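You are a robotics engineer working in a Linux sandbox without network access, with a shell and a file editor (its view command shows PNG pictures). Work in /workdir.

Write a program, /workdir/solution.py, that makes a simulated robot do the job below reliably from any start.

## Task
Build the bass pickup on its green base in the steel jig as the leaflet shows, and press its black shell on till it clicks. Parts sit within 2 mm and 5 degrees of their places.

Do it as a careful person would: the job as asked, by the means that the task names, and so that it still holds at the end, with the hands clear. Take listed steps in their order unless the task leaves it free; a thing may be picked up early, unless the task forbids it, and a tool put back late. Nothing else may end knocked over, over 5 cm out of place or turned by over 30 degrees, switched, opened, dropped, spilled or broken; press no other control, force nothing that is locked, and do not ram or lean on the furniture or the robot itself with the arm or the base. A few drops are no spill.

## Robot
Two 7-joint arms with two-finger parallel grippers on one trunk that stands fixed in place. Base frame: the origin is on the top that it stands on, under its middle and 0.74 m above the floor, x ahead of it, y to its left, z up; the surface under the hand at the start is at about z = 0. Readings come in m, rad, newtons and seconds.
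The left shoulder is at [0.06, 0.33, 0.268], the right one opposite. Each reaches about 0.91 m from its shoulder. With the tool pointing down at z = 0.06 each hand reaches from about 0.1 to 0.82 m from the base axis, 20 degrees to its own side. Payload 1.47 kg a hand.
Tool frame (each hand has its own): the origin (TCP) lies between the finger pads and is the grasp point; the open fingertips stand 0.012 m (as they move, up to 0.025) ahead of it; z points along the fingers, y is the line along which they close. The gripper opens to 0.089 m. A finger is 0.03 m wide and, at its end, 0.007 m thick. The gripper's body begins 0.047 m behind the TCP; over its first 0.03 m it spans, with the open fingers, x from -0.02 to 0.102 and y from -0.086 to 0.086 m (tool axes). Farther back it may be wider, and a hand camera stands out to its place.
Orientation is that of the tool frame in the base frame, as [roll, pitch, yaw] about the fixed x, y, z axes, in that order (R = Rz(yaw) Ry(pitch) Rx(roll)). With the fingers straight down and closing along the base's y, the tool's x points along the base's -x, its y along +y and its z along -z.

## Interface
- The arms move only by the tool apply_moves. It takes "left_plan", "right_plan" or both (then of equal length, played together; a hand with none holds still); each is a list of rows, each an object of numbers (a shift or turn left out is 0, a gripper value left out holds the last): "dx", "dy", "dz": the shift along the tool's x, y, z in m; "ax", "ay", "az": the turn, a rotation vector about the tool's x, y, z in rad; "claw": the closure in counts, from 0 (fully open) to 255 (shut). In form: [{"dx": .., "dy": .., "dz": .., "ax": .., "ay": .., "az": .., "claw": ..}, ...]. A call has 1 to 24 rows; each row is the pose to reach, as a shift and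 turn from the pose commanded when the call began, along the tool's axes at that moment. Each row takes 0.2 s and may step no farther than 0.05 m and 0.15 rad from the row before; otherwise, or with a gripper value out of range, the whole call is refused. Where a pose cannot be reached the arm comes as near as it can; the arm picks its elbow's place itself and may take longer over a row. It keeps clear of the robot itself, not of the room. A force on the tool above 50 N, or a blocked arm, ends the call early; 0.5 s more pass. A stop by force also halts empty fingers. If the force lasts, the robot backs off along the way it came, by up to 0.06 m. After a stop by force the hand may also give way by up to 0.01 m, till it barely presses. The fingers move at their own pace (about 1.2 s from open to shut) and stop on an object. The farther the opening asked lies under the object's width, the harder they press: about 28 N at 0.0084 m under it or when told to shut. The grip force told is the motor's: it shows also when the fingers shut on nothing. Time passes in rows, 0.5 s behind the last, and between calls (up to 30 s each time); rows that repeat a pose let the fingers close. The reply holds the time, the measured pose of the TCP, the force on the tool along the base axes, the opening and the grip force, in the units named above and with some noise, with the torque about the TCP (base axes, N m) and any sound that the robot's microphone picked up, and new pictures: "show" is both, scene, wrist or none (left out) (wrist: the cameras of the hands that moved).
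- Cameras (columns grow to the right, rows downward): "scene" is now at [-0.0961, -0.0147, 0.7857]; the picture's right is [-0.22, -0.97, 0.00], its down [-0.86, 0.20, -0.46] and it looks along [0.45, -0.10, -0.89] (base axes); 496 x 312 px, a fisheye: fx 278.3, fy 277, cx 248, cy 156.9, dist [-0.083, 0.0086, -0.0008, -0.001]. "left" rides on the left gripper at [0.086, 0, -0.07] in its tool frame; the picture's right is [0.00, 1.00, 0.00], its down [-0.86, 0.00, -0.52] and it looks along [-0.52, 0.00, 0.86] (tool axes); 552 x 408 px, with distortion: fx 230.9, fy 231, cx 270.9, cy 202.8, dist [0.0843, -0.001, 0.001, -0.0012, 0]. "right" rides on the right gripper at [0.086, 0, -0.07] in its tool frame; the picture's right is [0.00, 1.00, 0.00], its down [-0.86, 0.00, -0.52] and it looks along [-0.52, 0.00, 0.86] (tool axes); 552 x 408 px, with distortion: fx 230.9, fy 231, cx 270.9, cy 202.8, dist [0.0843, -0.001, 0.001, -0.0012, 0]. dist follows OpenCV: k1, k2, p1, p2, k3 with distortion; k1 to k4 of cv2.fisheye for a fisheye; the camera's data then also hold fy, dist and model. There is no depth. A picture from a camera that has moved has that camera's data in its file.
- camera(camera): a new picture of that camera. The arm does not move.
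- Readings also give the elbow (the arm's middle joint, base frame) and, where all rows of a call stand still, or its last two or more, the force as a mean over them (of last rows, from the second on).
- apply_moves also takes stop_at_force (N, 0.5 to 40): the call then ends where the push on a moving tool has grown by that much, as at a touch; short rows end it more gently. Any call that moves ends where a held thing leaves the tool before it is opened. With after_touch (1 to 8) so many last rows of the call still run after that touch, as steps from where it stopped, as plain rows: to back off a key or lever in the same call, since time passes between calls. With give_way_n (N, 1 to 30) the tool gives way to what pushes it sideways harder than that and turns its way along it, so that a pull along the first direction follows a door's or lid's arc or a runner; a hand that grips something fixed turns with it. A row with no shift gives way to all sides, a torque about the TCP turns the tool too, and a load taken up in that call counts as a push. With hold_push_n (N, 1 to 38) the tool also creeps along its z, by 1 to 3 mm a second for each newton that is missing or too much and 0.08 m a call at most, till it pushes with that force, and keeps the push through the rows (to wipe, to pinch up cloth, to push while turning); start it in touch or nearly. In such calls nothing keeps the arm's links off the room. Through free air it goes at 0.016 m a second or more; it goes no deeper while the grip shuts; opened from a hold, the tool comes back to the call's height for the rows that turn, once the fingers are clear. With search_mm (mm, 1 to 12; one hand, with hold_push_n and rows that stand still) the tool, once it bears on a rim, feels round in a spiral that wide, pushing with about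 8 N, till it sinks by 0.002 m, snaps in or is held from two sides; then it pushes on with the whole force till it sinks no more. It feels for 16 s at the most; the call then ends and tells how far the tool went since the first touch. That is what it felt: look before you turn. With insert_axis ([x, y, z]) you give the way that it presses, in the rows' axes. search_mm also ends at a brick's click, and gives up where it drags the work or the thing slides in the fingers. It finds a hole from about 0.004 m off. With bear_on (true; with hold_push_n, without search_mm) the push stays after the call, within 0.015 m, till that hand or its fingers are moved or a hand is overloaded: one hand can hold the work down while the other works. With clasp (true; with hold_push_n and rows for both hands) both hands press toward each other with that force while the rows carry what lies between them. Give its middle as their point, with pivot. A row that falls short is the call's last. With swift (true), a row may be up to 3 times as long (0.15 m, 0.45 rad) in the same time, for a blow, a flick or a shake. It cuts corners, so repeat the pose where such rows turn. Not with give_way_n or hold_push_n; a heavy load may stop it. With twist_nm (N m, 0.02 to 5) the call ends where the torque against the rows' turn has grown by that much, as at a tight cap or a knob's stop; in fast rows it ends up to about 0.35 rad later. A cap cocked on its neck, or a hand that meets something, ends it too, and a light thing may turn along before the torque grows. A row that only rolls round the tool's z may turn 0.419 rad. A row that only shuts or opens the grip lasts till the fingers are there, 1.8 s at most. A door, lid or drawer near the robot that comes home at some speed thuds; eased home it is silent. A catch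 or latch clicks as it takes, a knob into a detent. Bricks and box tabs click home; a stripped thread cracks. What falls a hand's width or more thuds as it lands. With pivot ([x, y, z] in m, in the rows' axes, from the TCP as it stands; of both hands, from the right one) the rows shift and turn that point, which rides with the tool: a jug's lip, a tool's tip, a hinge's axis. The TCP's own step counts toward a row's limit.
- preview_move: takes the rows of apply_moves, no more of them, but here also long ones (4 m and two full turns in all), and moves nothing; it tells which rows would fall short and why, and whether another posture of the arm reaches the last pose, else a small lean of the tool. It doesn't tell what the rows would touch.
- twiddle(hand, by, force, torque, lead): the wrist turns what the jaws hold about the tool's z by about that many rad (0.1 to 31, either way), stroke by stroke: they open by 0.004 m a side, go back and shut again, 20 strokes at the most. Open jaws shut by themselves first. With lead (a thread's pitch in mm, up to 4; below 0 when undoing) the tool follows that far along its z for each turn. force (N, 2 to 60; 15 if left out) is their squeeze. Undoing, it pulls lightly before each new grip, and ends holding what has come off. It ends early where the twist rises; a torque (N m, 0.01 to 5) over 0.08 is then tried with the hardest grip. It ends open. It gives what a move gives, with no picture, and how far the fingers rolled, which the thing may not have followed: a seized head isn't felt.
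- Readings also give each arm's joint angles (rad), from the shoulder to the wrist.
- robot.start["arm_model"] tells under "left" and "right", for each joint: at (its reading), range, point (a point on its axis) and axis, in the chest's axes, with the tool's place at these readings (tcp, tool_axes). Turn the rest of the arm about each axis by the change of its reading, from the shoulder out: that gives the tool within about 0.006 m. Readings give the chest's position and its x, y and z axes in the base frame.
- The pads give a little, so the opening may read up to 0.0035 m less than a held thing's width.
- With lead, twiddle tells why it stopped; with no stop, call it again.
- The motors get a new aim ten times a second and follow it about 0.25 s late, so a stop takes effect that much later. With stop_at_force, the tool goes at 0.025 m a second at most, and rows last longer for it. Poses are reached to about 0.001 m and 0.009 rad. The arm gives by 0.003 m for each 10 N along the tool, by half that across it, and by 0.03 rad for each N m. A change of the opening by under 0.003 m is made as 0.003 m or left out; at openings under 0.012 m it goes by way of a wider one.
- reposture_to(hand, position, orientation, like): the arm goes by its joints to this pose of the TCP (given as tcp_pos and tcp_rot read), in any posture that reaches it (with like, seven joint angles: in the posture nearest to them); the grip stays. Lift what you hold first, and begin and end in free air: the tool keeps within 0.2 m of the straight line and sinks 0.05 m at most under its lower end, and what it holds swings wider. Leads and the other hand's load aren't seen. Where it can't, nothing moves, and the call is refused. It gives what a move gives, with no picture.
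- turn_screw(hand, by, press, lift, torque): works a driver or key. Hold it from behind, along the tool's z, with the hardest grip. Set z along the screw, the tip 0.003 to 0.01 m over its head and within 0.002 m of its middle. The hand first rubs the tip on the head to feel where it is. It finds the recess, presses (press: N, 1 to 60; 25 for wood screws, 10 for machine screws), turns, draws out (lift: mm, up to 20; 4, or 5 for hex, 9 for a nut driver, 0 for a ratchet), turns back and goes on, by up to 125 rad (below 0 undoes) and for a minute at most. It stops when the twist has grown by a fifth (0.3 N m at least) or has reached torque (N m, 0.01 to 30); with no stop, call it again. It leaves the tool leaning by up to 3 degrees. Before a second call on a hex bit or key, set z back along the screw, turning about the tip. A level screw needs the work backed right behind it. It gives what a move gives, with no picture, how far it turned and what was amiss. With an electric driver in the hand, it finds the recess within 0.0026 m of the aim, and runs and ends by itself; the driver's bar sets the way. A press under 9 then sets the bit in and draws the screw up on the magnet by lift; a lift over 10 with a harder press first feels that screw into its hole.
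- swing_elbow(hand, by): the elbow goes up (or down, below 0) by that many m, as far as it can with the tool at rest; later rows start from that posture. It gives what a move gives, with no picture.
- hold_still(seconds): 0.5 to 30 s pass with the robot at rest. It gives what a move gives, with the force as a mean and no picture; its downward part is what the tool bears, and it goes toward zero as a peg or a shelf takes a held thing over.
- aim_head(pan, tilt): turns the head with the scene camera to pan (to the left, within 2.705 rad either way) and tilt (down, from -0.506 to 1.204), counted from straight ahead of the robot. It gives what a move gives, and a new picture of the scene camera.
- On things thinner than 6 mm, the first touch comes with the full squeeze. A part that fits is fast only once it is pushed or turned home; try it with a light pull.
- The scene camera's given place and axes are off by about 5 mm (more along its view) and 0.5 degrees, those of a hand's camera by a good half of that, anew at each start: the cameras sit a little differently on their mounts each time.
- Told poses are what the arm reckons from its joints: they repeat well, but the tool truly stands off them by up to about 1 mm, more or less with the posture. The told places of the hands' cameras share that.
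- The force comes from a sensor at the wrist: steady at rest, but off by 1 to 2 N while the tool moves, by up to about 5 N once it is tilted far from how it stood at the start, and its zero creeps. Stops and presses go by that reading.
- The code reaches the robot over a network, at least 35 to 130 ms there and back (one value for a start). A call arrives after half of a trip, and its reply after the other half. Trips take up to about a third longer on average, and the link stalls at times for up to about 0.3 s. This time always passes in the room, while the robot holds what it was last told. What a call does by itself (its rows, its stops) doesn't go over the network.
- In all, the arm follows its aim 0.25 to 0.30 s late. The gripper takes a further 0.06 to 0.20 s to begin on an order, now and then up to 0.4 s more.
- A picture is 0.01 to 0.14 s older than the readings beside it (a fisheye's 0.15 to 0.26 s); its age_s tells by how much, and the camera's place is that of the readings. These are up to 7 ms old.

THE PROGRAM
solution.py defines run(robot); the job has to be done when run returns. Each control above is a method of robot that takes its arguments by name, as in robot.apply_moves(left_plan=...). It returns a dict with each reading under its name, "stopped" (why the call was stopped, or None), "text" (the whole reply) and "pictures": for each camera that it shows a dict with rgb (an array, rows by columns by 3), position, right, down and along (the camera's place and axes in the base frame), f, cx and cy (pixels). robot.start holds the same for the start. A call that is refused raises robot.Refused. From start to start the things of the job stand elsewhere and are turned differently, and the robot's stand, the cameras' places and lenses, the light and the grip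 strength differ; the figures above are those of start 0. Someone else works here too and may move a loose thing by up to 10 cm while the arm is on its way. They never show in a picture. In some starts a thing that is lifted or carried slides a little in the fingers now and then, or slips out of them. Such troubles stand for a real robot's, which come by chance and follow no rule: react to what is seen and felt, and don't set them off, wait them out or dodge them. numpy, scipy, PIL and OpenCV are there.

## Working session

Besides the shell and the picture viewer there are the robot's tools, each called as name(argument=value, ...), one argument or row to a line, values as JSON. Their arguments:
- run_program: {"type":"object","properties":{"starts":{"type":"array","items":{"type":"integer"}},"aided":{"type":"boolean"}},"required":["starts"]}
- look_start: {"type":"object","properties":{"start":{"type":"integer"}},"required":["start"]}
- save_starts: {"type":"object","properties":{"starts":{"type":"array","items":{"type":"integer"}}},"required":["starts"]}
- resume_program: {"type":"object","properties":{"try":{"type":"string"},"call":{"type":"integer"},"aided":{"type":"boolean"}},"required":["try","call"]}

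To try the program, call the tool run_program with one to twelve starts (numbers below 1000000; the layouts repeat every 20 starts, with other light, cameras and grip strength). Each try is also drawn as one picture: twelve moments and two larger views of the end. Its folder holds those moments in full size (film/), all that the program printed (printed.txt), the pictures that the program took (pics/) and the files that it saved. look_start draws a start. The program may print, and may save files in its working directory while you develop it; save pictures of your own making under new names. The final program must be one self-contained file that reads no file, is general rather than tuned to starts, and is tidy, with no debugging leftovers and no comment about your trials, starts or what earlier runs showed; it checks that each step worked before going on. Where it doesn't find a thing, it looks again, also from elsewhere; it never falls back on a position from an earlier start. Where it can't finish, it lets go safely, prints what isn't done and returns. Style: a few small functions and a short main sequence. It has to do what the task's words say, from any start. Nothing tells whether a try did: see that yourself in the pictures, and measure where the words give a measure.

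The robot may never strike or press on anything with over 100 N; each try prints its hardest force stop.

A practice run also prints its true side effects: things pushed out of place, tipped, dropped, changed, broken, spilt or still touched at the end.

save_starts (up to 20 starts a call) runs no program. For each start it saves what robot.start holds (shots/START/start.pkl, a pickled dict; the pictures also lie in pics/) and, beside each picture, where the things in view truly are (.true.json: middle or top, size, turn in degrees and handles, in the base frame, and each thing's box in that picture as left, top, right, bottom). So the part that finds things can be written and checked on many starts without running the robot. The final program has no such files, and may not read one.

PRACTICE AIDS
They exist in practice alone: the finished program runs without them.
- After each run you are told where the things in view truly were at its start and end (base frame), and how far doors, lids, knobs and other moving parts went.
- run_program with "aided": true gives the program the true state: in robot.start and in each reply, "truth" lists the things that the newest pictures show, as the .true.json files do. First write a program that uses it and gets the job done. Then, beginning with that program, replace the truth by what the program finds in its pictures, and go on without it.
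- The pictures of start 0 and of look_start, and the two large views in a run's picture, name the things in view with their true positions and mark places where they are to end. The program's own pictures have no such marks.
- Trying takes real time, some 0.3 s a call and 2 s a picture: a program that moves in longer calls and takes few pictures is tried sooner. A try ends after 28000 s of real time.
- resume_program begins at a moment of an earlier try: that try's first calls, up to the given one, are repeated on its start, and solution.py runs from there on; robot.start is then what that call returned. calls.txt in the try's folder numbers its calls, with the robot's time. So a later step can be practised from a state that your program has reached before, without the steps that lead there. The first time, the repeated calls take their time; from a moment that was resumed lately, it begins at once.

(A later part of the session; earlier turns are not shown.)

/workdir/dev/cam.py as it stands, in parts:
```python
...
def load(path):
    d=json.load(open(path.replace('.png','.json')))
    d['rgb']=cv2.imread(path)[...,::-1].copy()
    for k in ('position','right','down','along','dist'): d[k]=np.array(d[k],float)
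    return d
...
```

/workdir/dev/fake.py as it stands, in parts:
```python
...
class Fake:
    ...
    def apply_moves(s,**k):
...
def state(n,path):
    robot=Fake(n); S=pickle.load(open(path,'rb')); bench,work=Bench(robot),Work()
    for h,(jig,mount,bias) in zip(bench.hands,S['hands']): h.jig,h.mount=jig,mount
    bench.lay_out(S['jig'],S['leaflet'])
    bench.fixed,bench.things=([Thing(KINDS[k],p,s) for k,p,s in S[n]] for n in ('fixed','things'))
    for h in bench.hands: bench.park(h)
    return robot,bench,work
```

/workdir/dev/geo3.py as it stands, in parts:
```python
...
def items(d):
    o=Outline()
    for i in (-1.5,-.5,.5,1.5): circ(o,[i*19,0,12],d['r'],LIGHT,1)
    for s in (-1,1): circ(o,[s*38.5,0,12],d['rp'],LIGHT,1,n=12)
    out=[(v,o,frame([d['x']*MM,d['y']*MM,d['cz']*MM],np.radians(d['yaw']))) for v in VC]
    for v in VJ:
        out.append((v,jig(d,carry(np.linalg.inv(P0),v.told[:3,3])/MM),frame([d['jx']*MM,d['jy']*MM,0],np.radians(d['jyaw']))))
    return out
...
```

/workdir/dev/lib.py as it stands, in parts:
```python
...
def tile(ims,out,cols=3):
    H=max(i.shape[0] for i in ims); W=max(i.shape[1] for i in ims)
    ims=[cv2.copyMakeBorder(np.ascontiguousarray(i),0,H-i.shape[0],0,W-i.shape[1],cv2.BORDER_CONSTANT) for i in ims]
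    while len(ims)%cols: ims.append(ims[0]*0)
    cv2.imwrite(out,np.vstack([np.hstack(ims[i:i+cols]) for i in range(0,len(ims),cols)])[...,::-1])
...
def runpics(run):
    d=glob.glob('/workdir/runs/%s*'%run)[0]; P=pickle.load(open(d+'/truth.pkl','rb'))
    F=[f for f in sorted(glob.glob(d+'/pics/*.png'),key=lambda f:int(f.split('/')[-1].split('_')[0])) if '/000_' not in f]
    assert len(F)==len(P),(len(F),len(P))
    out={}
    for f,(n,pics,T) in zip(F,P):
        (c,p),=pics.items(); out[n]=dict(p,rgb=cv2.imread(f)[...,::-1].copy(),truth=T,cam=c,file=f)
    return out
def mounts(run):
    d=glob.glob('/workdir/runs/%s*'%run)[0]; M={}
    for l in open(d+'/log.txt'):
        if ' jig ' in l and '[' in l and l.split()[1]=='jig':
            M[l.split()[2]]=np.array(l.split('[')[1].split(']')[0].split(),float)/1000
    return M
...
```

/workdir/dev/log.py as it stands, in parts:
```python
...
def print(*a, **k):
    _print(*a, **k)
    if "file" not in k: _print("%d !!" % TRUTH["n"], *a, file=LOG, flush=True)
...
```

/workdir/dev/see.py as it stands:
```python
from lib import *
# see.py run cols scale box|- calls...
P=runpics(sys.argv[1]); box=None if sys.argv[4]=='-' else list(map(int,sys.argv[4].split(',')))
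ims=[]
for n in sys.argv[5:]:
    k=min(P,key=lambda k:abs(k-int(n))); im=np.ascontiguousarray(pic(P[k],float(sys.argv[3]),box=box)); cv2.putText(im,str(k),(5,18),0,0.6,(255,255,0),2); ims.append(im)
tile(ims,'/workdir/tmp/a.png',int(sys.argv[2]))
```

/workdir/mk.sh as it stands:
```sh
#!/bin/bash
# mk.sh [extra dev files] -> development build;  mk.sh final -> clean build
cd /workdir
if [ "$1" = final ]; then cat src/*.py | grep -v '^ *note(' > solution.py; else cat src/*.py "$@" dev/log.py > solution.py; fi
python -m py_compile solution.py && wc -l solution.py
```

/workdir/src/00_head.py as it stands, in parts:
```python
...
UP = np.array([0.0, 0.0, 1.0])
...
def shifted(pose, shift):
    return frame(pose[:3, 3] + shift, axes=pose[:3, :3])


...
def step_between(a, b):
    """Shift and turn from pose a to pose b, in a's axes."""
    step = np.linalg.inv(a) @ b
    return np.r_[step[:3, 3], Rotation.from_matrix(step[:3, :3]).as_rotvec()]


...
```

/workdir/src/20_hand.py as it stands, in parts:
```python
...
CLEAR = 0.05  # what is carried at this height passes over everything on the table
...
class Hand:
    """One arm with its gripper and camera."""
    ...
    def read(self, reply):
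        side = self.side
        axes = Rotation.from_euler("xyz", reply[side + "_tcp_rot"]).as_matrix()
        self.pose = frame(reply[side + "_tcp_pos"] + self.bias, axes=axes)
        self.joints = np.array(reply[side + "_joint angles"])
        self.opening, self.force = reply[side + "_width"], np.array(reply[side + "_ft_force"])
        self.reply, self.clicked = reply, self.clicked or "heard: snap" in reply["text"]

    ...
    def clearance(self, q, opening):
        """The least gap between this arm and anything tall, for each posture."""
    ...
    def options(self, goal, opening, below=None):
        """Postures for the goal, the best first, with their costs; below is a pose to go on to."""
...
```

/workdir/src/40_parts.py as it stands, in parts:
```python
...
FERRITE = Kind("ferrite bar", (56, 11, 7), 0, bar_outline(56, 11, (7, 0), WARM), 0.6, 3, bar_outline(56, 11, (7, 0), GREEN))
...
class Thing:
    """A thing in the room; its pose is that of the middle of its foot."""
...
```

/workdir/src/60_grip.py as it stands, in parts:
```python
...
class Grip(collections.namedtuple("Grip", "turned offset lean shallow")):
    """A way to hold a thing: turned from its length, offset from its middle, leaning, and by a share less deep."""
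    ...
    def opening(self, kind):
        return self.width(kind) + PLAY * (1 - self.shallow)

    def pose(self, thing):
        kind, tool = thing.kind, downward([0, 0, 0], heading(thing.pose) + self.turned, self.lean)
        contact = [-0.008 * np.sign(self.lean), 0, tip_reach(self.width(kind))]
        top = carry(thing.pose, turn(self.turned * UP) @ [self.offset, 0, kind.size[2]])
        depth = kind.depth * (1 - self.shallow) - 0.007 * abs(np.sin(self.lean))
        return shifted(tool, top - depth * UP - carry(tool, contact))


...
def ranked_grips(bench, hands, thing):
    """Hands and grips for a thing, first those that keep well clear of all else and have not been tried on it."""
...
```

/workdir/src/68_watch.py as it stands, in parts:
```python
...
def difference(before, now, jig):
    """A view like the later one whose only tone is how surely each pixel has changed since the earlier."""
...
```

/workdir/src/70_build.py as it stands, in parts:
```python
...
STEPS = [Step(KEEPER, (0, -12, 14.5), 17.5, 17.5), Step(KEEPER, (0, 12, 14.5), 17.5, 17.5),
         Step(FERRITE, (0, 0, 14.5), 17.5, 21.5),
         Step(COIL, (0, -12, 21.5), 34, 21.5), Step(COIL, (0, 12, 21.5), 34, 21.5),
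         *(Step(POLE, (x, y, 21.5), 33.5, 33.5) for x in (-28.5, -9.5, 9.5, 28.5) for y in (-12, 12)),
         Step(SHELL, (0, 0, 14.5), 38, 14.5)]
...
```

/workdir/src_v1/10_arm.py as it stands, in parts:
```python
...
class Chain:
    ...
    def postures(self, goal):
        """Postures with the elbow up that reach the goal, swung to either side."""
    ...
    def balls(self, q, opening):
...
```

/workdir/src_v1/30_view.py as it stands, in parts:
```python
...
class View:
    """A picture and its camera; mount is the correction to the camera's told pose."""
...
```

```bash
cd /workdir; for s in 4 5 6; do echo == $s; grep -n -E "DROP|lost|stray|!!|put|STEP" runs/024_start$s/log.txt | cut -c1-230 | awk 'NR<=34'; done
```

```text
== 4
7:58 STEP 0 keeper bar
11:72 DROP <33.8 -18.5 -0.0|0.0 0.0 -18.0>
12:73 !! dropped on purpose
13:77   lost [([0.218, -0.097, 0.01], 0.0, -15.0, 169), ([0.379, 0.115, 0.018], 0.014, -108.0, 0)]
15:85   stray keeper bar <230.7 -97.2 12.0|0.0 0.2 -20.6> 0.65 TRUE [-11.9 -4.3 -12.1] yaw 6 tilt 169
18:95   put <285.0 -310.3 0.0|0.0 0.0 -20.8> [0.1 -0.3 5.4] [0.0 -0.1 -0.2] 8.90
20:104   stray keeper bar <231.7 25.6 46.8|-0.0 -34.4 -59.3> -0.00 TRUE [-19.8 172.3 -26.2] yaw -49 tilt 0
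33:140 STEP 1 keeper bar
37:153 DROP <4.2 -0.1 -0.0|0.0 0.0 -1.4>
38:154 !! dropped on purpose
39:158   lost [([0.351, -0.055, 0.005], 0.0, -82.0, 90), ([0.279, -0.06, 0.019], 0.015, -89.0, 0)]
41:165   stray keeper bar <350.1 -54.0 8.5|0.0 -8.6 -79.8> 0.73 TRUE [-0.2 0.7 -8.6] yaw -2 tilt 90
46:176 !! the fingers met something beside the keeper bar
47:181   lost [([0.351, -0.055, 0.005], 0.0, -82.0, 90), ([0.279, -0.06, 0.019], 0.015, -89.0, 0)]
49:188   stray keeper bar <350.3 -53.7 8.6|0.0 10.3 99.8> 0.72 TRUE [0.2 -0.5 -8.7] yaw -2 tilt 90
54:201 !! the fingers met something beside the keeper bar
55:206   lost [([0.351, -0.055, 0.005], 0.0, -82.0, 90), ([0.279, -0.06, 0.019], 0.015, -89.0, 0)]
57:213   stray keeper bar <350.5 -54.5 8.5|0.0 -7.7 -79.3> 0.72 TRUE [-0.5 0.4 -8.5] yaw -3 tilt 90
62:226 !! the fingers met something beside the keeper bar
63:231   lost [([0.351, -0.055, 0.005], 0.0, -82.0, 90), ([0.279, -0.06, 0.019], 0.015, -89.0, 0)]
65:238   stray keeper bar <350.4 -53.7 8.6|-0.0 -9.9 -79.5> 0.72 TRUE [-0.1 0.3 -8.7] yaw -2 tilt 90
70:251 !! the fingers met something beside the keeper bar
71:256   lost [([0.351, -0.055, 0.005], 0.0, -82.0, 90), ([0.279, -0.06, 0.019], 0.015, -89.0, 0)]
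73:263   stray keeper bar <350.6 -54.1 8.5|0.0 -8.2 -79.4> 0.71 TRUE [-0.3 0.3 -8.6] yaw -3 tilt 90
78:276 !! the fingers met something beside the keeper bar
79:281   lost [([0.351, -0.055, 0.005], 0.0, -82.0, 90), ([0.279, -0.06, 0.019], 0.015, -89.0, 0)]
81:288   stray keeper bar <349.9 -55.5 8.5|0.0 4.5 101.7> 0.71 TRUE [0.9 -1.1 -8.5] yaw -4 tilt 90
86:301 !! the fingers met something beside the keeper bar
87:306   lost [([0.351, -0.055, 0.005], 0.0, -82.0, 90), ([0.279, -0.06, 0.019], 0.015, -89.0, 0)]
89:313   stray keeper bar <350.6 -55.3 8.5|0.0 -6.4 -79.4> 0.71 TRUE [-1.1 0.5 -8.4] yaw -3 tilt 90
94:326 !! the fingers met something beside the keeper bar
95:331   lost [([0.351, -0.055, 0.005], 0.0, -82.0, 90), ([0.279, -0.06, 0.019], 0.015, -89.0, 0)]
97:338   stray keeper bar <349.8 -55.4 8.5|0.0 -4.2 -78.4> 0.70 TRUE [-0.8 1.2 -8.5] yaw -4 tilt 90
102:349 !! the fingers met something beside the keeper bar
== 5
7:56 STEP 0 keeper bar
12:68 !! the keeper bar is not in the fingers
13:72   lost [([0.224, 0.256, 0.018], 0.014, -119.0, 0), ([0.254, 0.143, 0.004], 0.0, -158.0, 180)]
15:79   stray keeper bar <255.5 129.6 13.1|0.0 0.5 22.1> 0.52 TRUE [3.7 13.0 -13.1] yaw -0 tilt 180
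32:142 STEP 1 keeper bar
36:155 DROP <17.9 3.6 -0.0|0.0 0.0 2.7>
37:156 !! dropped on purpose
38:160   lost [([0.229, 0.04, 0.019], 0.015, -90.0, 0), ([0.25, 0.072, 0.022], 0.018, 121.0, 90)]
40:167   stray keeper bar <250.5 67.7 11.0|0.0 -4.4 -57.7> 0.64 TRUE [-3.4 1.8 7.3] yaw -1 tilt 90
43:173 !! the fingers met something beside the keeper bar
44:178   lost [([0.228, 0.04, 0.019], 0.015, -90.0, 0), ([0.25, 0.072, 0.022], 0.018, 121.0, 90)]
46:185   stray keeper bar <251.0 66.9 11.1|0.0 2.2 122.4> 0.65 TRUE [4.5 -1.9 7.0] yaw -1 tilt 90
49:191 !! the fingers met something beside the keeper bar
50:196   lost [([0.228, 0.04, 0.019], 0.015, -90.0, 0), ([0.25, 0.072, 0.022], 0.018, 121.0, 90)]
52:203   stray keeper bar <250.8 67.2 10.7|0.0 -4.8 -57.8> 0.64 TRUE [-3.8 1.9 7.7] yaw -1 tilt 90
55:209 !! the fingers met something beside the keeper bar
56:214   lost [([0.228, 0.04, 0.019], 0.015, -90.0, 0), ([0.25, 0.072, 0.022], 0.018, 121.0, 90)]
58:221   stray keeper bar <250.4 68.3 12.6|-0.0 -3.7 -57.0> 0.63 TRUE [-3.0 1.7 5.6] yaw -2 tilt 90
61:227 !! the fingers met something beside the keeper bar
62:232   lost [([0.228, 0.04, 0.019], 0.015, -90.0, 0), ([0.25, 0.072, 0.022], 0.018, 121.0, 90)]
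64:239   stray keeper bar <250.9 67.5 10.0|0.0 2.0 -57.2> 0.62 TRUE [-4.6 1.7 7.9] yaw -2 tilt 90
67:245 !! the fingers met something beside the keeper bar
68:250   lost [([0.229, 0.04, 0.019], 0.015, -90.0, 0), ([0.251, 0.072, 0.022], 0.018, 121.0, 90)]
70:257   stray keeper bar <250.5 68.3 12.6|0.0 -0.7 -57.3> 0.62 TRUE [-2.8 2.5 5.5] yaw -2 tilt 90
73:263 !! the fingers met something beside the keeper bar
74:268   lost [([0.228, 0.04, 0.019], 0.015, -90.0, 0), ([0.251, 0.072, 0.022], 0.018, 121.0, 90)]
76:275   stray keeper bar <250.5 68.4 11.8|0.0 -0.2 -57.4> 0.62 TRUE [-2.8 2.3 6.2] yaw -2 tilt 90
79:285   put <160.0 -135.4 0.0|0.0 0.0 -12.4> [0.2 -0.1 -5.8] [0.0 0.2 0.2] 6.70
81:294   stray keeper bar <253.0 129.7 9.6|0.0 -5.8 18.8> 0.49 TRUE [-51.7 -76.9 10.7] yaw 71 tilt 0
86:309   put <160.0 -135.4 0.0|0.0 0.0 170.2> [0.8 0.7 1.0] [0.5 0.0 -0.2] 6.70
90:325   put <160.0 -135.4 0.0|0.0 0.0 -9.5> [0.4 0.4 1.1] [-0.2 0.2 -0.5] 6.70
95:340 !! the keeper bar is not in the fingers
96:344   lost [([0.228, 0.04, 0.018], 0.015, -90.0, 0), ([0.159, -0.125, 0.005], 0.0, -174.0, 90)]
98:351   stray keeper bar <253.1 129.7 10.0|0.0 -7.8 17.1> 0.49 TRUE [-49.2 -78.4 11.8] yaw 73 tilt 0
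== 6
7:59 STEP 0 keeper bar
11:76 DROP <-2.0 38.7 0.0|0.0 0.0 -39.7>
12:77 !! dropped on purpose
13:81   lost [([0.363, 0.173, 0.018], 0.014, -78.0, 0), ([0.379, -0.034, 0.004], 0.0, 82.0, 0)]
15:89   stray keeper bar <351.3 -40.0 46.8|0.0 30.0 60.3> 0.22 TRUE [39.8 -21.1 -31.1] yaw 22 tilt 0
19:97 !! the keeper bar is not in the fingers
20:101   lost [([0.363, 0.173, 0.018], 0.014, -78.0, 0), ([0.379, -0.034, 0.004], 0.0, 82.0, 0)]
22:108   stray keeper bar <351.4 -39.7 46.7|0.0 -28.9 -119.2> 0.22 TRUE [-38.8 21.3 -31.9] yaw 21 tilt 0
26:116 !! the keeper bar is not in the fingers
27:120   lost [([0.363, 0.173, 0.018], 0.014, -78.0, 0), ([0.379, -0.034, 0.004], 0.0, 82.0, 0)]
29:127   stray keeper bar <351.4 -39.6 47.0|-0.0 29.3 61.8> 0.22 TRUE [38.7 -21.7 -32.2] yaw 20 tilt 0
33:135 !! the keeper bar is not in the fingers
34:139   lost [([0.363, 0.173, 0.018], 0.014, -78.0, 0), ([0.379, -0.034, 0.004], 0.0, 82.0, 0)]
36:146   stray keeper bar <351.4 -40.3 47.0|0.0 29.0 60.3> 0.22 TRUE [39.5 -20.9 -31.8] yaw 22 tilt 0
40:154 !! the keeper bar is not in the fingers
41:158   lost [([0.363, 0.173, 0.018], 0.014, -78.0, 0), ([0.379, -0.034, 0.004], 0.0, 82.0, 0)]
43:165   stray keeper bar <351.4 -39.9 47.1|0.0 29.4 60.5> 0.22 TRUE [39.4 -21.2 -31.9] yaw 21 tilt 0
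47:173 !! the keeper bar is not in the fingers
48:177   lost [([0.363, 0.173, 0.018], 0.014, -78.0, 0), ([0.379, -0.034, 0.004], 0.0, 82.0, 0)]
50:184   stray keeper bar <351.4 -40.1 46.8|0.0 28.8 61.4> 0.22 TRUE [38.8 -21.3 -32.1] yaw 21 tilt 0
54:192 !! the keeper bar is not in the fingers
55:196   lost [([0.363, 0.173, 0.018], 0.014, -78.0, 0), ([0.379, -0.034, 0.004], 0.0, 82.0, 0)]
57:203   stray keeper bar <351.4 -39.8 47.3|0.0 29.0 60.8> 0.21 TRUE [39.2 -21.3 -32.4] yaw 21 tilt 0
61:211 !! the keeper bar is not in the fingers
62:215   lost [([0.363, 0.173, 0.018], 0.014, -78.0, 0), ([0.379, -0.034, 0.004], 0.0, 82.0, 0)]
64:222   stray keeper bar <351.4 -39.6 46.8|0.0 28.5 61.9> 0.21 TRUE [38.0 -21.7 -32.6] yaw 20 tilt 0
68:230 !! the keeper bar is not in the fingers
69:234   lost [([0.363, 0.173, 0.018], 0.014, -78.0, 0), ([0.379, -0.034, 0.004], 0.0, 82.0, 0)]
71:241   stray keeper bar <351.4 -40.1 47.3|0.0 29.9 60.6> 0.22 TRUE [40.0 -21.1 -31.6] yaw 21 tilt 0
75:249 !! the keeper bar is not in the fingers
76:253   lost [([0.363, 0.173, 0.018], 0.014, -78.0, 0), ([0.379, -0.034, 0.004], 0.0, 82.0, 0)]
78:260   stray keeper bar <351.4 -40.1 47.0|0.0 28.2 61.4> 0.22 TRUE [38.6 -21.3 -32.7] yaw 21 tilt 0
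82:268 !! the keeper bar is not in the fingers
83:272   lost [([0.363, 0.173, 0.018], 0.014, -78.0, 0), ([0.379, -0.034, 0.004], 0.0, 82.0, 0)]
```

```bash
cd /workdir/dev; cat > st.py <<'EOF'
from lib import *
import re
def cases(run):
    """(bench-like, kept views, now views, kind, truth) for each stray call of a run"""
    d=glob.glob('/workdir/runs/%s*'%run)[0]; P=runpics(run); M=mounts(run)['right']
    L=open(d+'/log.txt').read().split('\n'); out=[]; R=[n for n in P if P[n]['cam']=='right']
    KINDS={k.name:k for k in list(globals().values()) if isinstance(k,Kind)}
    for l in L:
        w=l.split()
        if len(w)<2: continue
        if w[1]=='STEP':
            n0=int(w[0]); S=pickle.load(open(d+'/state_%d.pkl'%n0,'rb')); kind=STEPS[int(w[2])].kind
            kept=[n for n in R if n<=n0]
        if w[1]=='shows':
            n=int(w[0]); now=[k for k in R if k<=n][-3:]
            ref=[min(kept[::-1][:6],key=lambda k:np.abs(np.array(P[k]['position'])-P[m]['position']).max()) for m in now]
            T={tuple(t['centre']):t for m in now for t in P[m]['truth']}
            out.append(dict(n=n,S=S,kind=kind,fixed=[Thing(KINDS[k],p,s) for k,p,s in S['fixed']],jig=S['hands'][0][0],shows=float(w[3]),
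                 kept=[View(P[k],M,0.089) for k in ref],now=[View(P[k],M,0.089) for k in now],truth=list(T.values())))
    return out
if __name__=='__main__':
    ims=[]
    for run,n in [a.split(':') for a in sys.argv[1:]]:
        c=min(cases(run),key=lambda c:abs(c['n']-int(n)))
        for a,b in list(zip(c['kept'],c['now']))[:3:2]:
            D=difference(a,b,c['jig'])
            ims+= [(255*(b.rgb/255.)**.75).astype(np.uint8)[::-1,::-1], np.dstack([np.nan_to_num(D.tones,nan=.3)*255]*3).astype(np.uint8)[::-1,::-1]]
    tile([cv2.resize(i,None,fx=.8,fy=.8) for i in ims],'/workdir/tmp/a.png',4)
EOF
python st.py 024_start4:85 024_start4:165 024_start5:167 024_start5:294 2>&1 | grep -v -i warn | tail -3
```

```text
  excess = np.maximum(new - cv2.dilate(old, near), cv2.erode(old, near) - new) / CHANGED
```

View /workdir/tmp/a.png

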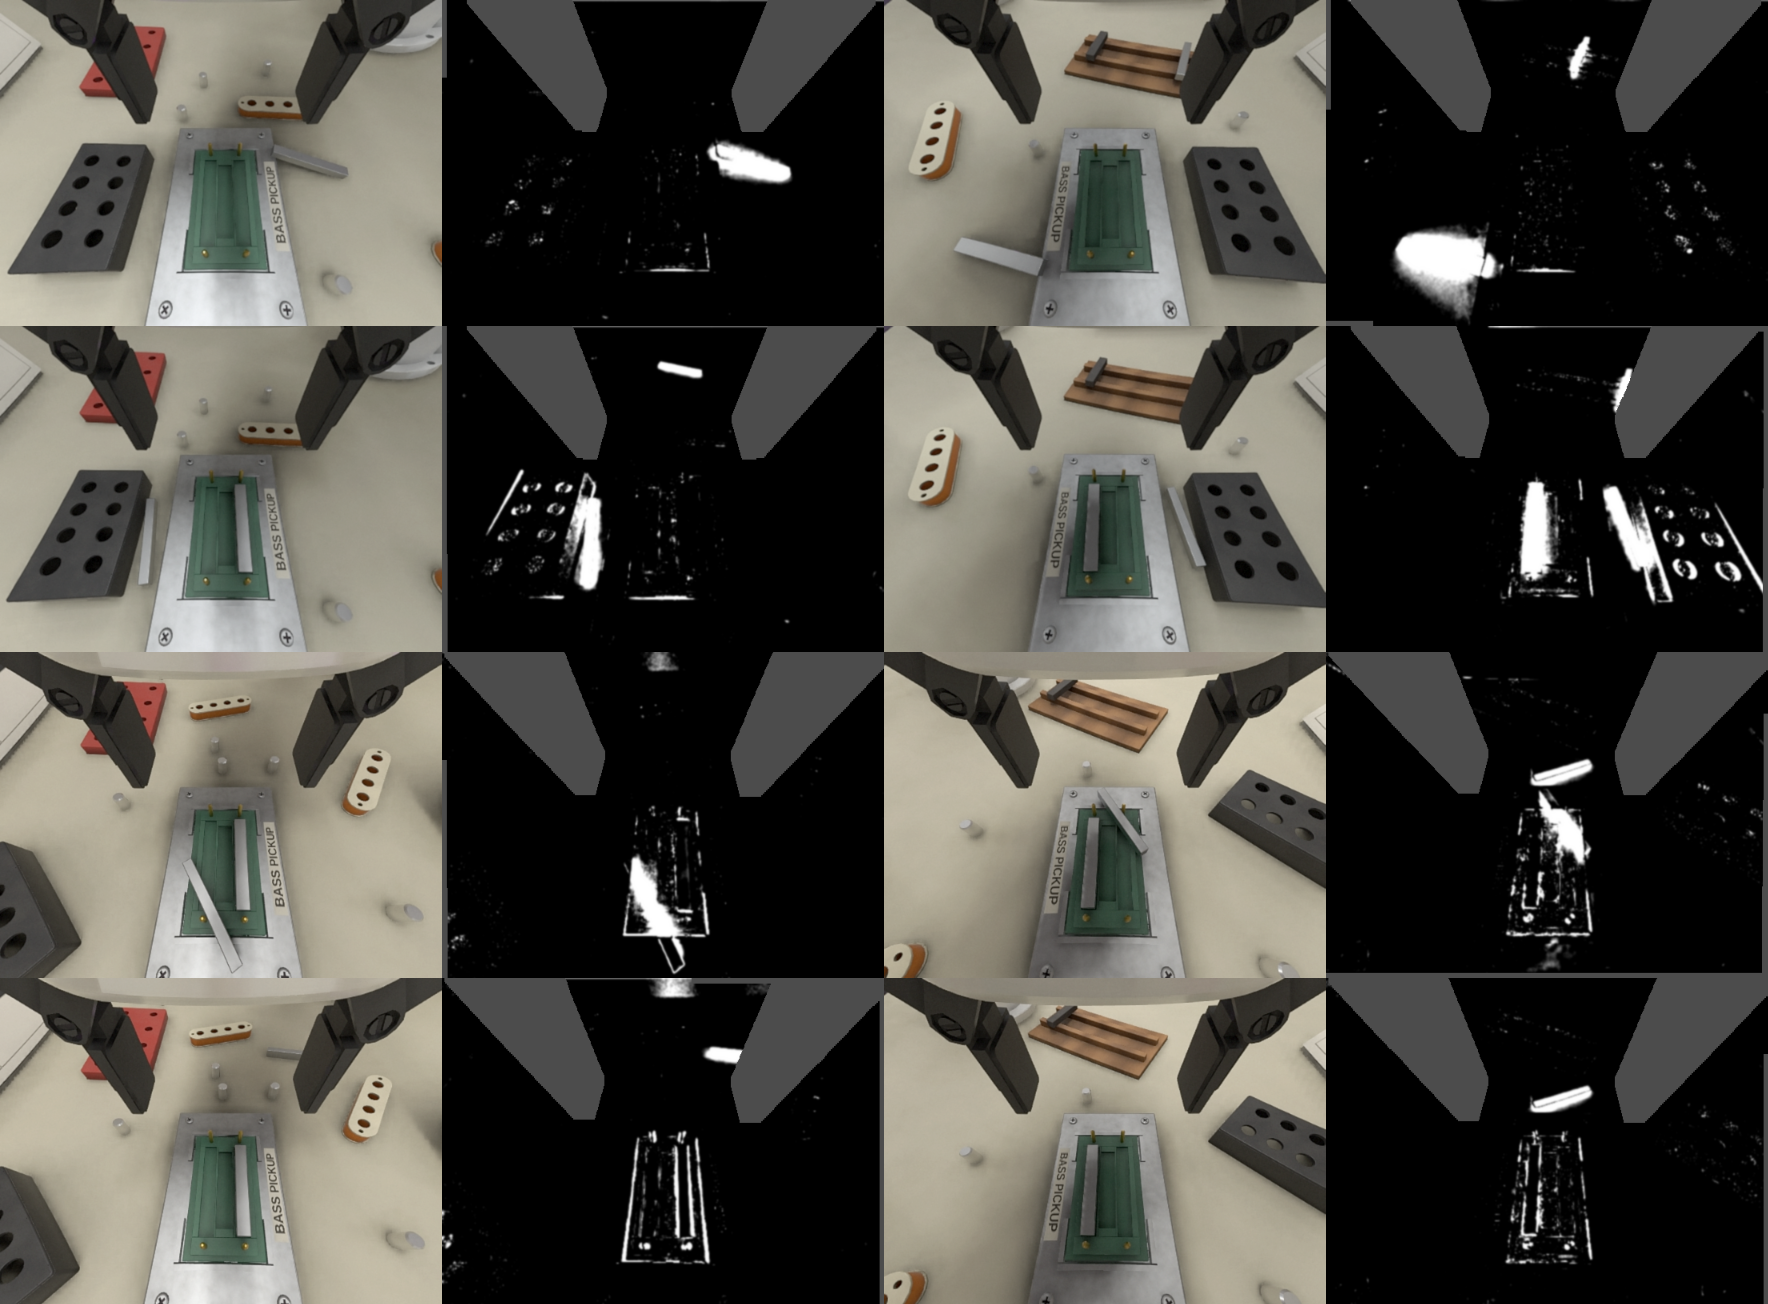

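```bash
cd /workdir; awk '$1>=556' runs/024_start5/log.txt | cut -c1-200 | head -40; tail -12 runs/024_start5/log.txt | cut -c1-200; cat dev/fake.py
```

```text
559   shows 1 1.00 TRUE [0.4 -0.5 -0.2] yaw -1 tilt 180
562   touch -0.09 4 False
563   base <-0.4 0.8 -0.0|0.0 0.0 0.0> 0.75 TRUE [-0.0 -1.7 11.3] yaw -1 tilt 0
563 STEP 2 ferrite bar
568 pick ferrite bar left <175.5 283.1 14.0|0.0 0.0 63.0> 0.90 180.00 0 0.00 0.70
572   fit <175.1 283.6 14.0|-0.0 -0.0 61.5> 0.62 1 TRUE [-0.2 -1.0 -0.0] yaw -1 tilt 0
575   down [-0.3 -0.7 16.1] [-1.3 -0.1 -1.6] False
575 !! the fingers met something beside the ferrite bar
580   lost [([0.176, 0.283, 0.018], 0.014, -119.0, 0)]
589   shows 2 0.06 TRUE [243.6 64.5 -1.3] yaw -30 tilt 0
589   stray ferrite bar <183.0 -45.3 53.0|0.0 -34.4 59.7> -0.00 TRUE [209.0 171.6 -190.2] yaw 1 tilt 0
595 round ((ferr <175.7 283.3 14.0|0.0 0.0 63.0> 0.91))
597 pick ferrite bar left <175.2 282.8 14.0|0.0 0.0 63.0> 0.90 0.00 0 0.00 0.70
601   fit <174.9 282.6 14.0|0.0 -0.0 60.7> 0.74 1 TRUE [0.9 -0.7 0.0] yaw 0 tilt 0
604   down [0.8 -0.1 19.3] [0.5 -0.9 0.6] False
604 !! the fingers met something beside the ferrite bar
609   lost [([0.176, 0.283, 0.018], 0.014, -119.0, 0)]
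618   shows 2 0.04 TRUE [243.6 64.5 -1.3] yaw -30 tilt 0
618   stray ferrite bar <183.0 -44.5 53.1|0.0 -34.4 59.2> -0.00 TRUE [207.1 173.8 -189.1] yaw 2 tilt 0
624 round ((ferr <175.8 283.2 11.0|0.0 0.0 63.0> 0.91) (pole <216.3 142.2 0.0|0.0 0.0 0.0> 0.76))
626 pick ferrite bar left <175.3 284.2 14.0|0.0 0.0 60.0> 0.90 180.00 0 6.72 0.70
630   fit <174.8 283.6 14.0|-0.0 0.0 61.0> 0.72 1 TRUE [0.1 -1.3 0.0] yaw -0 tilt 0
633   down [0.2 -0.7 18.9] [-1.8 0.5 -1.8] False
633 !! the fingers met something beside the ferrite bar
638   lost [([0.176, 0.283, 0.018], 0.014, -119.0, 0)]
646   shows 2 0.05 TRUE [243.6 64.5 -1.3] yaw -30 tilt 0
646   stray ferrite bar <183.0 -44.6 53.1|0.0 -34.4 59.7> -0.00 TRUE [208.5 171.1 -190.0] yaw 1 tilt 0
652 round ((ferr <175.6 283.4 14.0|0.0 0.0 60.0> 0.91))
654 pick ferrite bar left <175.1 282.9 14.0|0.0 0.0 63.0> 0.90 0.00 0 6.72 0.70
655 pick ferrite bar left <175.1 282.9 14.0|0.0 0.0 63.0> 0.90 0.00 0 -6.72 0.70
658   fit <174.9 282.5 14.0|-0.0 -0.0 60.8> 0.66 1 TRUE [0.9 -0.7 0.0] yaw 0 tilt 0
661   down [0.9 0.2 19.0] [0.8 -0.9 0.3] False
661 !! the fingers met something beside the ferrite bar
666   lost [([0.176, 0.283, 0.018], 0.014, -119.0, 0)]
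675   shows 2 0.04 TRUE [243.6 64.5 -1.3] yaw -30 tilt 0
675   stray ferrite bar <182.9 -46.0 53.1|-0.0 -34.4 61.4> -0.00 TRUE [213.6 163.5 -193.6] yaw -0 tilt 0
681 round ((ferr <175.5 283.6 14.0|0.0 0.0 60.0> 0.91) (pole <216.0 141.1 0.0|0.0 0.0 0.0> 0.75))
683 pick ferrite bar left <175.0 283.1 14.0|0.0 0.0 63.0> 0.90 180.00 0 -6.72 0.70
687   fit <175.1 283.6 14.0|-0.0 0.0 61.1> 0.66 1 TRUE [-0.1 -1.0 -0.0] yaw -0 tilt 0
690   down [0.3 -0.3 9.5] [-2.0 0.7 -1.4] False
690 !! the fingers met something beside the ferrite bar
695   lost [([0.176, 0.283, 0.018], 0.014, -119.0, 0)]
703   shows 2 0.07 TRUE [243.6 64.5 -1.3] yaw -30 tilt 0
703   stray ferrite bar <182.9 -46.4 53.1|0.0 -34.4 62.7> -0.00 TRUE [217.0 157.0 -195.9] yaw -2 tilt 0
709 round ((ferr <175.0 283.5 14.0|0.0 0.0 63.0> 0.90))
711 pick ferrite bar left <174.5 283.0 14.0|0.0 0.0 63.0> 0.90 180.00 0 -13.44 0.70
715   fit <174.8 283.4 14.0|-0.0 -0.0 61.3> 0.66 1 TRUE [0.3 -1.3 0.0] yaw -0 tilt 0
718   down [-0.5 -0.1 -0.0] [-1.5 0.7 -1.3] False
721 DROP <-0.2 2.7 -0.0|0.0 0.0 3.3>
722 !! dropped on purpose
726   lost [([0.241, 0.053, 0.02], 0.015, -90.0, 177)]
726 !! the left hand has no free way to [0.2 0.6 0.3]; not done: ferrite bar, coil, coil, pole piece, pole piece, pole piece, pole piece, pole piece, pole piece, pole piece, pole piece, shell, pressin
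from lib import *
import lib
KINDS = {k.name: k for k in list(vars(lib).values()) if isinstance(k, Kind)}
class Fake:
    class Refused(Exception): pass
    def __init__(s,n):
        s.start=pickle.load(open('/workdir/shots/%d/start.pkl'%n,'rb')); s.start.setdefault('text','')
        s.ch={h:Chain(s.start,h) for h in ('left','right')}; s.q={h:np.array(s.start[h+'_joint angles']) for h in s.ch}; s.w={h:0.089 for h in s.ch}; s.n=0
    def reply(s):
        r=dict(text='',stopped=None)
        for h in s.ch:
            T=s.ch[h].tools(s.q[h][None])[0]
            r.update({h+'_tcp_pos':T[:3,3],h+'_tcp_rot':Rotation.from_matrix(T[:3,:3]).as_euler('xyz'),h+'_joint angles':s.q[h],h+'_width':s.w[h],h+'_ft_force':np.zeros(3)})
        return r
    def reposture_to(s,hand,position,orientation,like):
        q,ok=s.ch[hand].solve(np.array([like]),frame(position,axes=Rotation.from_euler('xyz',orientation).as_matrix())); s.q[hand]=q[0]; s.n+=1
        return s.reply()
    def apply_moves(s,**k):
        for h in s.ch:
            if h+'_plan' in k:
                T=s.ch[h].tools(s.q[h][None])[0]; q=s.q[h][None]
                for r in k[h+'_plan']:
                    q,ok=s.ch[h].solve(q,stepped(T,np.array([r.get(a,0) for a in ("dx","dy","dz","ax","ay","az")])),6)
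                    if 'claw' in r: s.w[h]=0.089*(1-r['claw']/255)
                s.q[h]=q[0]
        return s.reply()
Hand.look=lambda s: None
def state(n,path):
    robot=Fake(n); S=pickle.load(open(path,'rb')); bench,work=Bench(robot),Work()
    for h,(jig,mount,bias) in zip(bench.hands,S['hands']): h.jig,h.mount=jig,mount
    bench.lay_out(S['jig'],S['leaflet'])
    bench.fixed,bench.things=([Thing(KINDS[k],p,s) for k,p,s in S[n]] for n in ('fixed','things'))
    for h in bench.hands: bench.park(h)
    return robot,bench,work
```

```bash
cd /workdir; sed -n '565,577p;712,735p' runs/024_start5/calls.txt | cut -c1-330; tail -3 runs/024_start5/printed.txt | cut -c1-400
```

```text
565 942.5 s reposture_to
566 946.1 s reposture_to
567 949.4 s reposture_to
568 949.5 s camera
569 953.3 s apply_moves
570 959.8 s reposture_to
571 961.6 s apply_moves
572 961.6 s camera
573 962.4 s apply_moves
574 963.4 s apply_moves
575 963.4 s camera
576 964.4 s apply_moves
577 965.5 s apply_moves
712 1207.6 s apply_moves
713 1214.2 s reposture_to
714 1215.9 s apply_moves
715 1216.1 s camera
716 1216.9 s apply_moves
717 1218.5 s apply_moves
718 1218.5 s camera
719 1219.9 s apply_moves
720 1221.3 s apply_moves
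721 1224.2 s reposture_to
722 1225.4 s apply_moves
723 1226.5 s apply_moves
724 1226.6 s camera
725 1226.6 s camera
726 1226.7 s camera
727 1228.0 s apply_moves
dropped on purpose
the left hand has no free way to [0.2 0.6 0.3]; not done: ferrite bar, coil, coil, pole piece, pole piece, pole piece, pole piece, pole piece, pole piece, pole piece, pole piece, shell, pressing the shell home
calls 727 pics 225 cpu 180
```

```bash
cd /workdir/dev; python see.py 024_start5 3 1 - 567 571 575 714 718 724 2>&1 | tail -1
```

```text
(no output)
```

View /workdir/tmp/a.png

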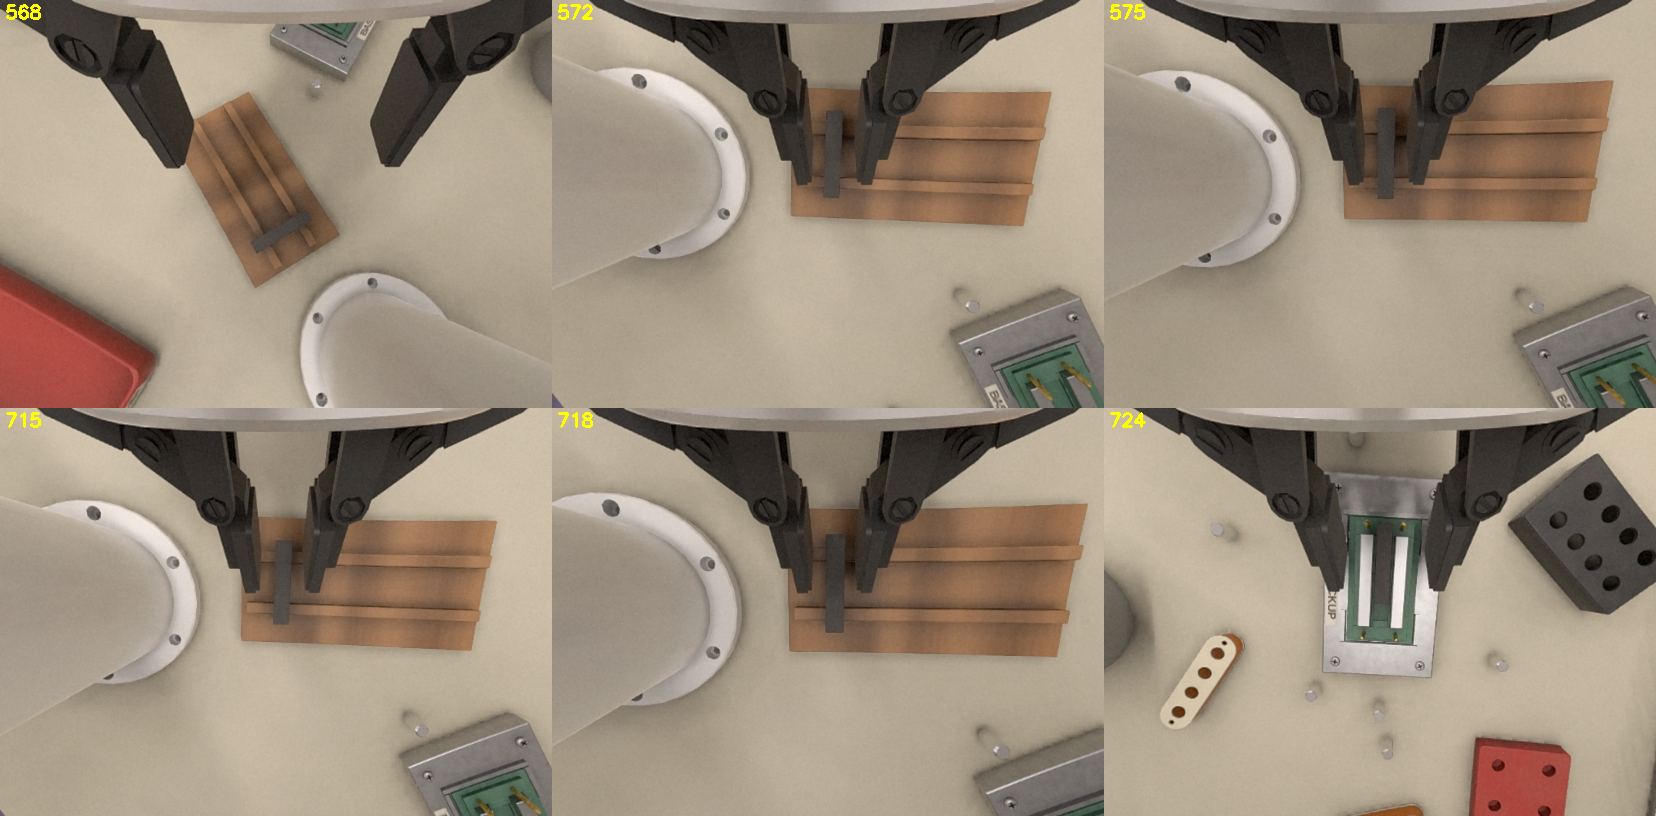

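```bash
cd /workdir; cat > dev/exp.py <<'EOF'
def run(robot):
    h = Hand(robot, "left")
    print(h.joints, h.chain.limits.round(2).tolist())
    step = step_between(h.pose, shifted(h.pose, -0.018 * UP))
    rows = [dict(zip(("dx", "dy", "dz"), (step[:3] * s).tolist())) for s in (.25, .5, .75, 1)]
    r = robot.preview_move(left_plan=rows)
    print({k: v for k, v in r.items() if k not in ("pictures",)})
    r = robot.apply_moves(left_plan=rows)
    print(r["text"])
EOF
./mk.sh dev/exp.py
cd dev; cat > t1.py <<'EOF'
from fake import *
robot,bench,work=state(5,'/workdir/runs/024_start5/state_563.pkl')
t=[t for t in bench.things if t.kind is FERRITE][0]
for h in bench.hands:
    for hand,g in itertools.islice(ranked_grips(bench,[h],t),4):
        p=g.pose(t); q,c,gap=hand.options(shifted(p,CLEAR*UP),g.opening(t.kind),p)
        print(hand.side,g,c[:2],gap[:2],q[0])
EOF
python t1.py
```

```text
1431 solution.py
left Grip(turned=3.141592653589793, offset=np.float64(0.0), lean=0.7, shallow=0) [3.224 3.262] [0.025 0.025] [ 0.108 -0.762 -0.71   3.058  0.005  1.247 -2.362]
left Grip(turned=3.141592653589793, offset=np.float64(0.00672), lean=0.7, shallow=0) [3.678 3.704] [0.022 0.022] [ 0.119 -0.799 -0.717  3.077 -0.007  1.251 -2.331]
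left Grip(turned=3.141592653589793, offset=np.float64(-0.00672), lean=0.7, shallow=0) [2.747 2.781] [0.028 0.028] [ 0.097 -0.725 -0.701  3.039  0.018  1.244 -2.393]
left Grip(turned=3.141592653589793, offset=np.float64(-0.01344), lean=0.7, shallow=0) [2.238 2.266] [0.032 0.032] [ 0.083 -0.688 -0.691  3.02   0.032  1.241 -2.426]
```

resume_program(
  try="024_start5",
  call=573,
)

```text
start 5: the program ran to its end; ended at 959 s after 2 calls; force stops 1, the hardest at 50 N; side effects: none; picture: runs/025_start5/film.png
truly, at the start (base frame, m): ferrite bar middle [0.176, 0.283, 0.018], turned -119.0 degrees; keeper bar middle [0.224, 0.256, 0.018], turned -119.0 degrees; keeper bar middle [0.272, 0.229, 0.018], turned -119.0 degrees; pickup coil middle [0.102, -0.046, 0.006], turned 59.0 degrees; pickup coil middle [0.249, -0.177, 0.006], turned 15.0 degrees; pole piece middle [0.253, -0.1, 0.008], turned -173.0 degrees; pole piece middle [0.338, -0.019, 0.008], turned -127.0 degrees; pole piece middle [0.346, -0.266, 0.008], turned 49.0 degrees; pole piece middle [0.244, -0.067, 0.008], turned 84.0 degrees; pickup shell middle [0.385, 0.076, 0.011], turned 136.0 degrees; leaflet middle [0.567, 0.012, 0.133], turned -89.0 degrees; scrap tray middle [0.316, 0.46, 0.014], turned -90.0 degrees; pole stand middle [0.366, -0.16, 0.006], turned -90.0 degrees; dome knob middle [0.316, 0.608, 0.053], turned -90.0 degrees; knurled nut middle [0.316, 0.608, 0.039], turned -90.0 degrees; pickup base middle [0.241, 0.04, 0.023], turned -90.0 degrees
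truly, at the end (base frame, m): ferrite bar middle [0.176, 0.283, 0.018], turned -119.0 degrees; keeper bar middle [0.229, 0.04, 0.019], turned -90.0 degrees; keeper bar middle [0.241, 0.068, 0.021], turned 97.0 degrees; pickup coil middle [0.102, -0.046, 0.006], turned 59.0 degrees; pickup coil middle [0.249, -0.177, 0.006], turned 15.0 degrees; pole piece middle [0.346, -0.266, 0.008], turned 49.0 degrees; pole piece middle [0.1, -0.193, 0.008], turned 99.0 degrees; pickup shell middle [0.385, 0.076, 0.011], turned 136.0 degrees; ribbed board middle [0.224, 0.256, 0.007], turned -119.0 degrees; scrap tray middle [0.316, 0.46, 0.014], turned -90.0 degrees; pickup base middle [0.241, 0.04, 0.023], turned -90.0 degrees; dome knob middle [0.316, 0.608, 0.053], turned -90.0 degrees; knurled nut middle [0.316, 0.608, 0.039], turned -90.0 degrees; chrome plate middle [0.316, 0.66, 0.035], turned -90.0 degrees; pole stand middle [0.366, -0.16, 0.006], turned -90.0 degrees
[ 0.206 -0.592 -0.806  3.072  0.01   1.08  -2.456] [[-3.05, 3.05], [-2.02, 2.06], [-3.05, 3.05], [-0.05, 3.16], [-3.05, 3.05], [-1.66, 3.11], [-3.05, 3.05]]
{'stopped': None, 'text': "left hand would fall short: row 2, 3, 4 (row 2: the arm would meet the robot's body; short by 0.007 m and 0.0 rad; no clear posture reaches the last pose from here; it does with the tool turned by [-0.087, 0.209, -0.122] rad about the base axes)", 'left hand would fall short': "row 2, 3, 4 (row 2: the arm would meet the robot's body; short by 0.007 m and 0.0 rad; no clear posture reaches the last pose from here; it does with the tool turned by [-0.087, 0.209, -0.122] rad about the base axes)"}
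t: 959.3
left_tcp_pos: [0.1808, 0.2929, 0.0626]
left_tcp_rot: [3.14, -0.7, -2.063]
left_ft_force: [-1.3, 0.6, -1.0]
left_torque: [-0.14, -0.1, 0.16]
left_width: 0.0227
left_grip_force: 0.2
left_joint angles: [0.211, -0.581, -0.812, 3.074, 0.012, 1.068, -2.461]
left_elbow: [-0.0599, 0.395, 0.5329]
left hand out of reach, approached as far as the arm can: row 2 (row 2: the arm would meet the robot's body; short by 0.007 m and 0.0 rad)
right_tcp_pos: [0.4192, -0.3599, 0.3601]
right_tcp_rot: [-3.142, 0.002, 1.199]
right_ft_force: [-0.2, 0.1, -0.4]
right_torque: [-0.02, -0.01, -0.02]
right_width: 0.0
right_grip_force: 22.8
right_joint angles: [-0.07, -0.393, -0.01, 2.049, -0.005, 1.485, -1.278]
right_elbow: [-0.003, -0.3259, 0.559]
left joints allow a turn about the tool's z of: [0.0, -4.538]
chest position: [0.0002, 0.0001, 0.268]
chest axes: [[1.0, 0.0, 0.0], [0.0, 1.0, 0.0], [0.0, 0.0, 1.0]]
head pan, tilt: [0.0, 1.098]
stops so far: 1, the hardest at 50 N
calls 1 pics 0 cpu 0
```

```bash
cd /workdir/dev; cat > t1.py <<'EOF'
from fake import *
robot,bench,work=state(5,'/workdir/runs/024_start5/state_563.pkl')
t=[t for t in bench.things if t.kind is FERRITE][0]
R,L=bench.hands
q=np.array([[0.211, -0.581, -0.812, 3.074, 0.012, 1.068, -2.461]])
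c,r=L.chain.balls(q,0.023); c=c[0]
G=np.linalg.norm(c[:,None]-c[None],axis=-1)-r[:,None]-r[None]
print((G[12:,:9]*1000).round().astype(int))
print('left park',L.joints)
for g in [Grip(0,0,0,0),Grip(np.pi,0,0,0),Grip(0,0,.25,0),Grip(np.pi,0,.25,0),Grip(0,0,-.25,0),Grip(np.pi,0,-.25,0)]:
    p=g.pose(t); Q=R.chain.postures(shifted(p,CLEAR*UP))
    if not len(Q): print(g,'none'); continue
    gap=R.clearance(Q,0.023); i=np.argmax(gap)
    c,r=R.chain.balls(Q[i:i+1],0.023); o,ro=L.chain.balls(L.joints[None],0.089)
    G=np.linalg.norm(c[0][:,None]-o[0][None],axis=-1)-r[:,None]-ro[None]
    print(g,len(Q),gap[i].round(3),np.unravel_index(G.argmin(),G.shape),G.min().round(3),Q[i])
EOF
python t1.py
```

```text
[[334 275 212 149 202 144  79  52  34]
 [329 267 200 131 176 119  61  40  27]
 [272 211 146  81 138 105  49  65  82]
 [220 163 106  54 124 120  70 110 141]
 [176 130  91  70 144 169 129 183 222]
 [183 134  91  62 127 157 125 181 221]
 [195 159 132 120 179 221 194 251 291]
 [140 110  96 102 154 212 196 261 309]
 [101  79  78  98 142 210 202 272 324]
 [ 62  50  68 106 141 218 217 289 345]
 [ 90  80  95 128 156 236 238 310 365]
 [ 93  59  52  75  84 168 183 256 313]
 [115  80  67  83 111 186 189 261 315]
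 [ 30  34  72 123 150 232 236 309 367]
 [ 96 100 126 165 182 267 277 350 407]
 [ 38  56 101 154 170 257 266 340 399]
 [ 79  94 130 176 188 276 289 363 421]]
left park [-1.093 -0.604  0.     2.375  0.     1.37  -1.593]
Grip(turned=0, offset=0, lean=0, shallow=0) 52 -0.055 (np.int64(19), np.int64(4)) -0.045 [ 0.76   0.873  0.887  1.474 -0.714  1.137  0.677]
Grip(turned=3.141592653589793, offset=0, lean=0, shallow=0) 29 -0.055 (np.int64(19), np.int64(4)) -0.045 [ 0.76   0.873  0.887  1.474 -0.714  1.137 -2.465]
Grip(turned=0, offset=0, lean=0.25, shallow=0) 52 -0.046 (np.int64(19), np.int64(4)) -0.036 [-2.277 -0.616 -2.525  1.778 -0.658  0.691  0.731]
Grip(turned=3.141592653589793, offset=0, lean=0.25, shallow=0) 29 -0.032 (np.int64(19), np.int64(4)) -0.022 [ 0.926  1.061  0.861  1.046 -0.618  1.533 -2.589]
Grip(turned=0, offset=0, lean=-0.25, shallow=0) 52 -0.032 (np.int64(19), np.int64(4)) -0.022 [ 0.926  1.061  0.861  1.046 -0.618  1.533  0.552]
Grip(turned=3.141592653589793, offset=0, lean=-0.25, shallow=0) 31 -0.046 (np.int64(19), np.int64(4)) -0.036 [-2.277 -0.616 -2.526  1.778 -0.658  0.691 -2.41 ]
```

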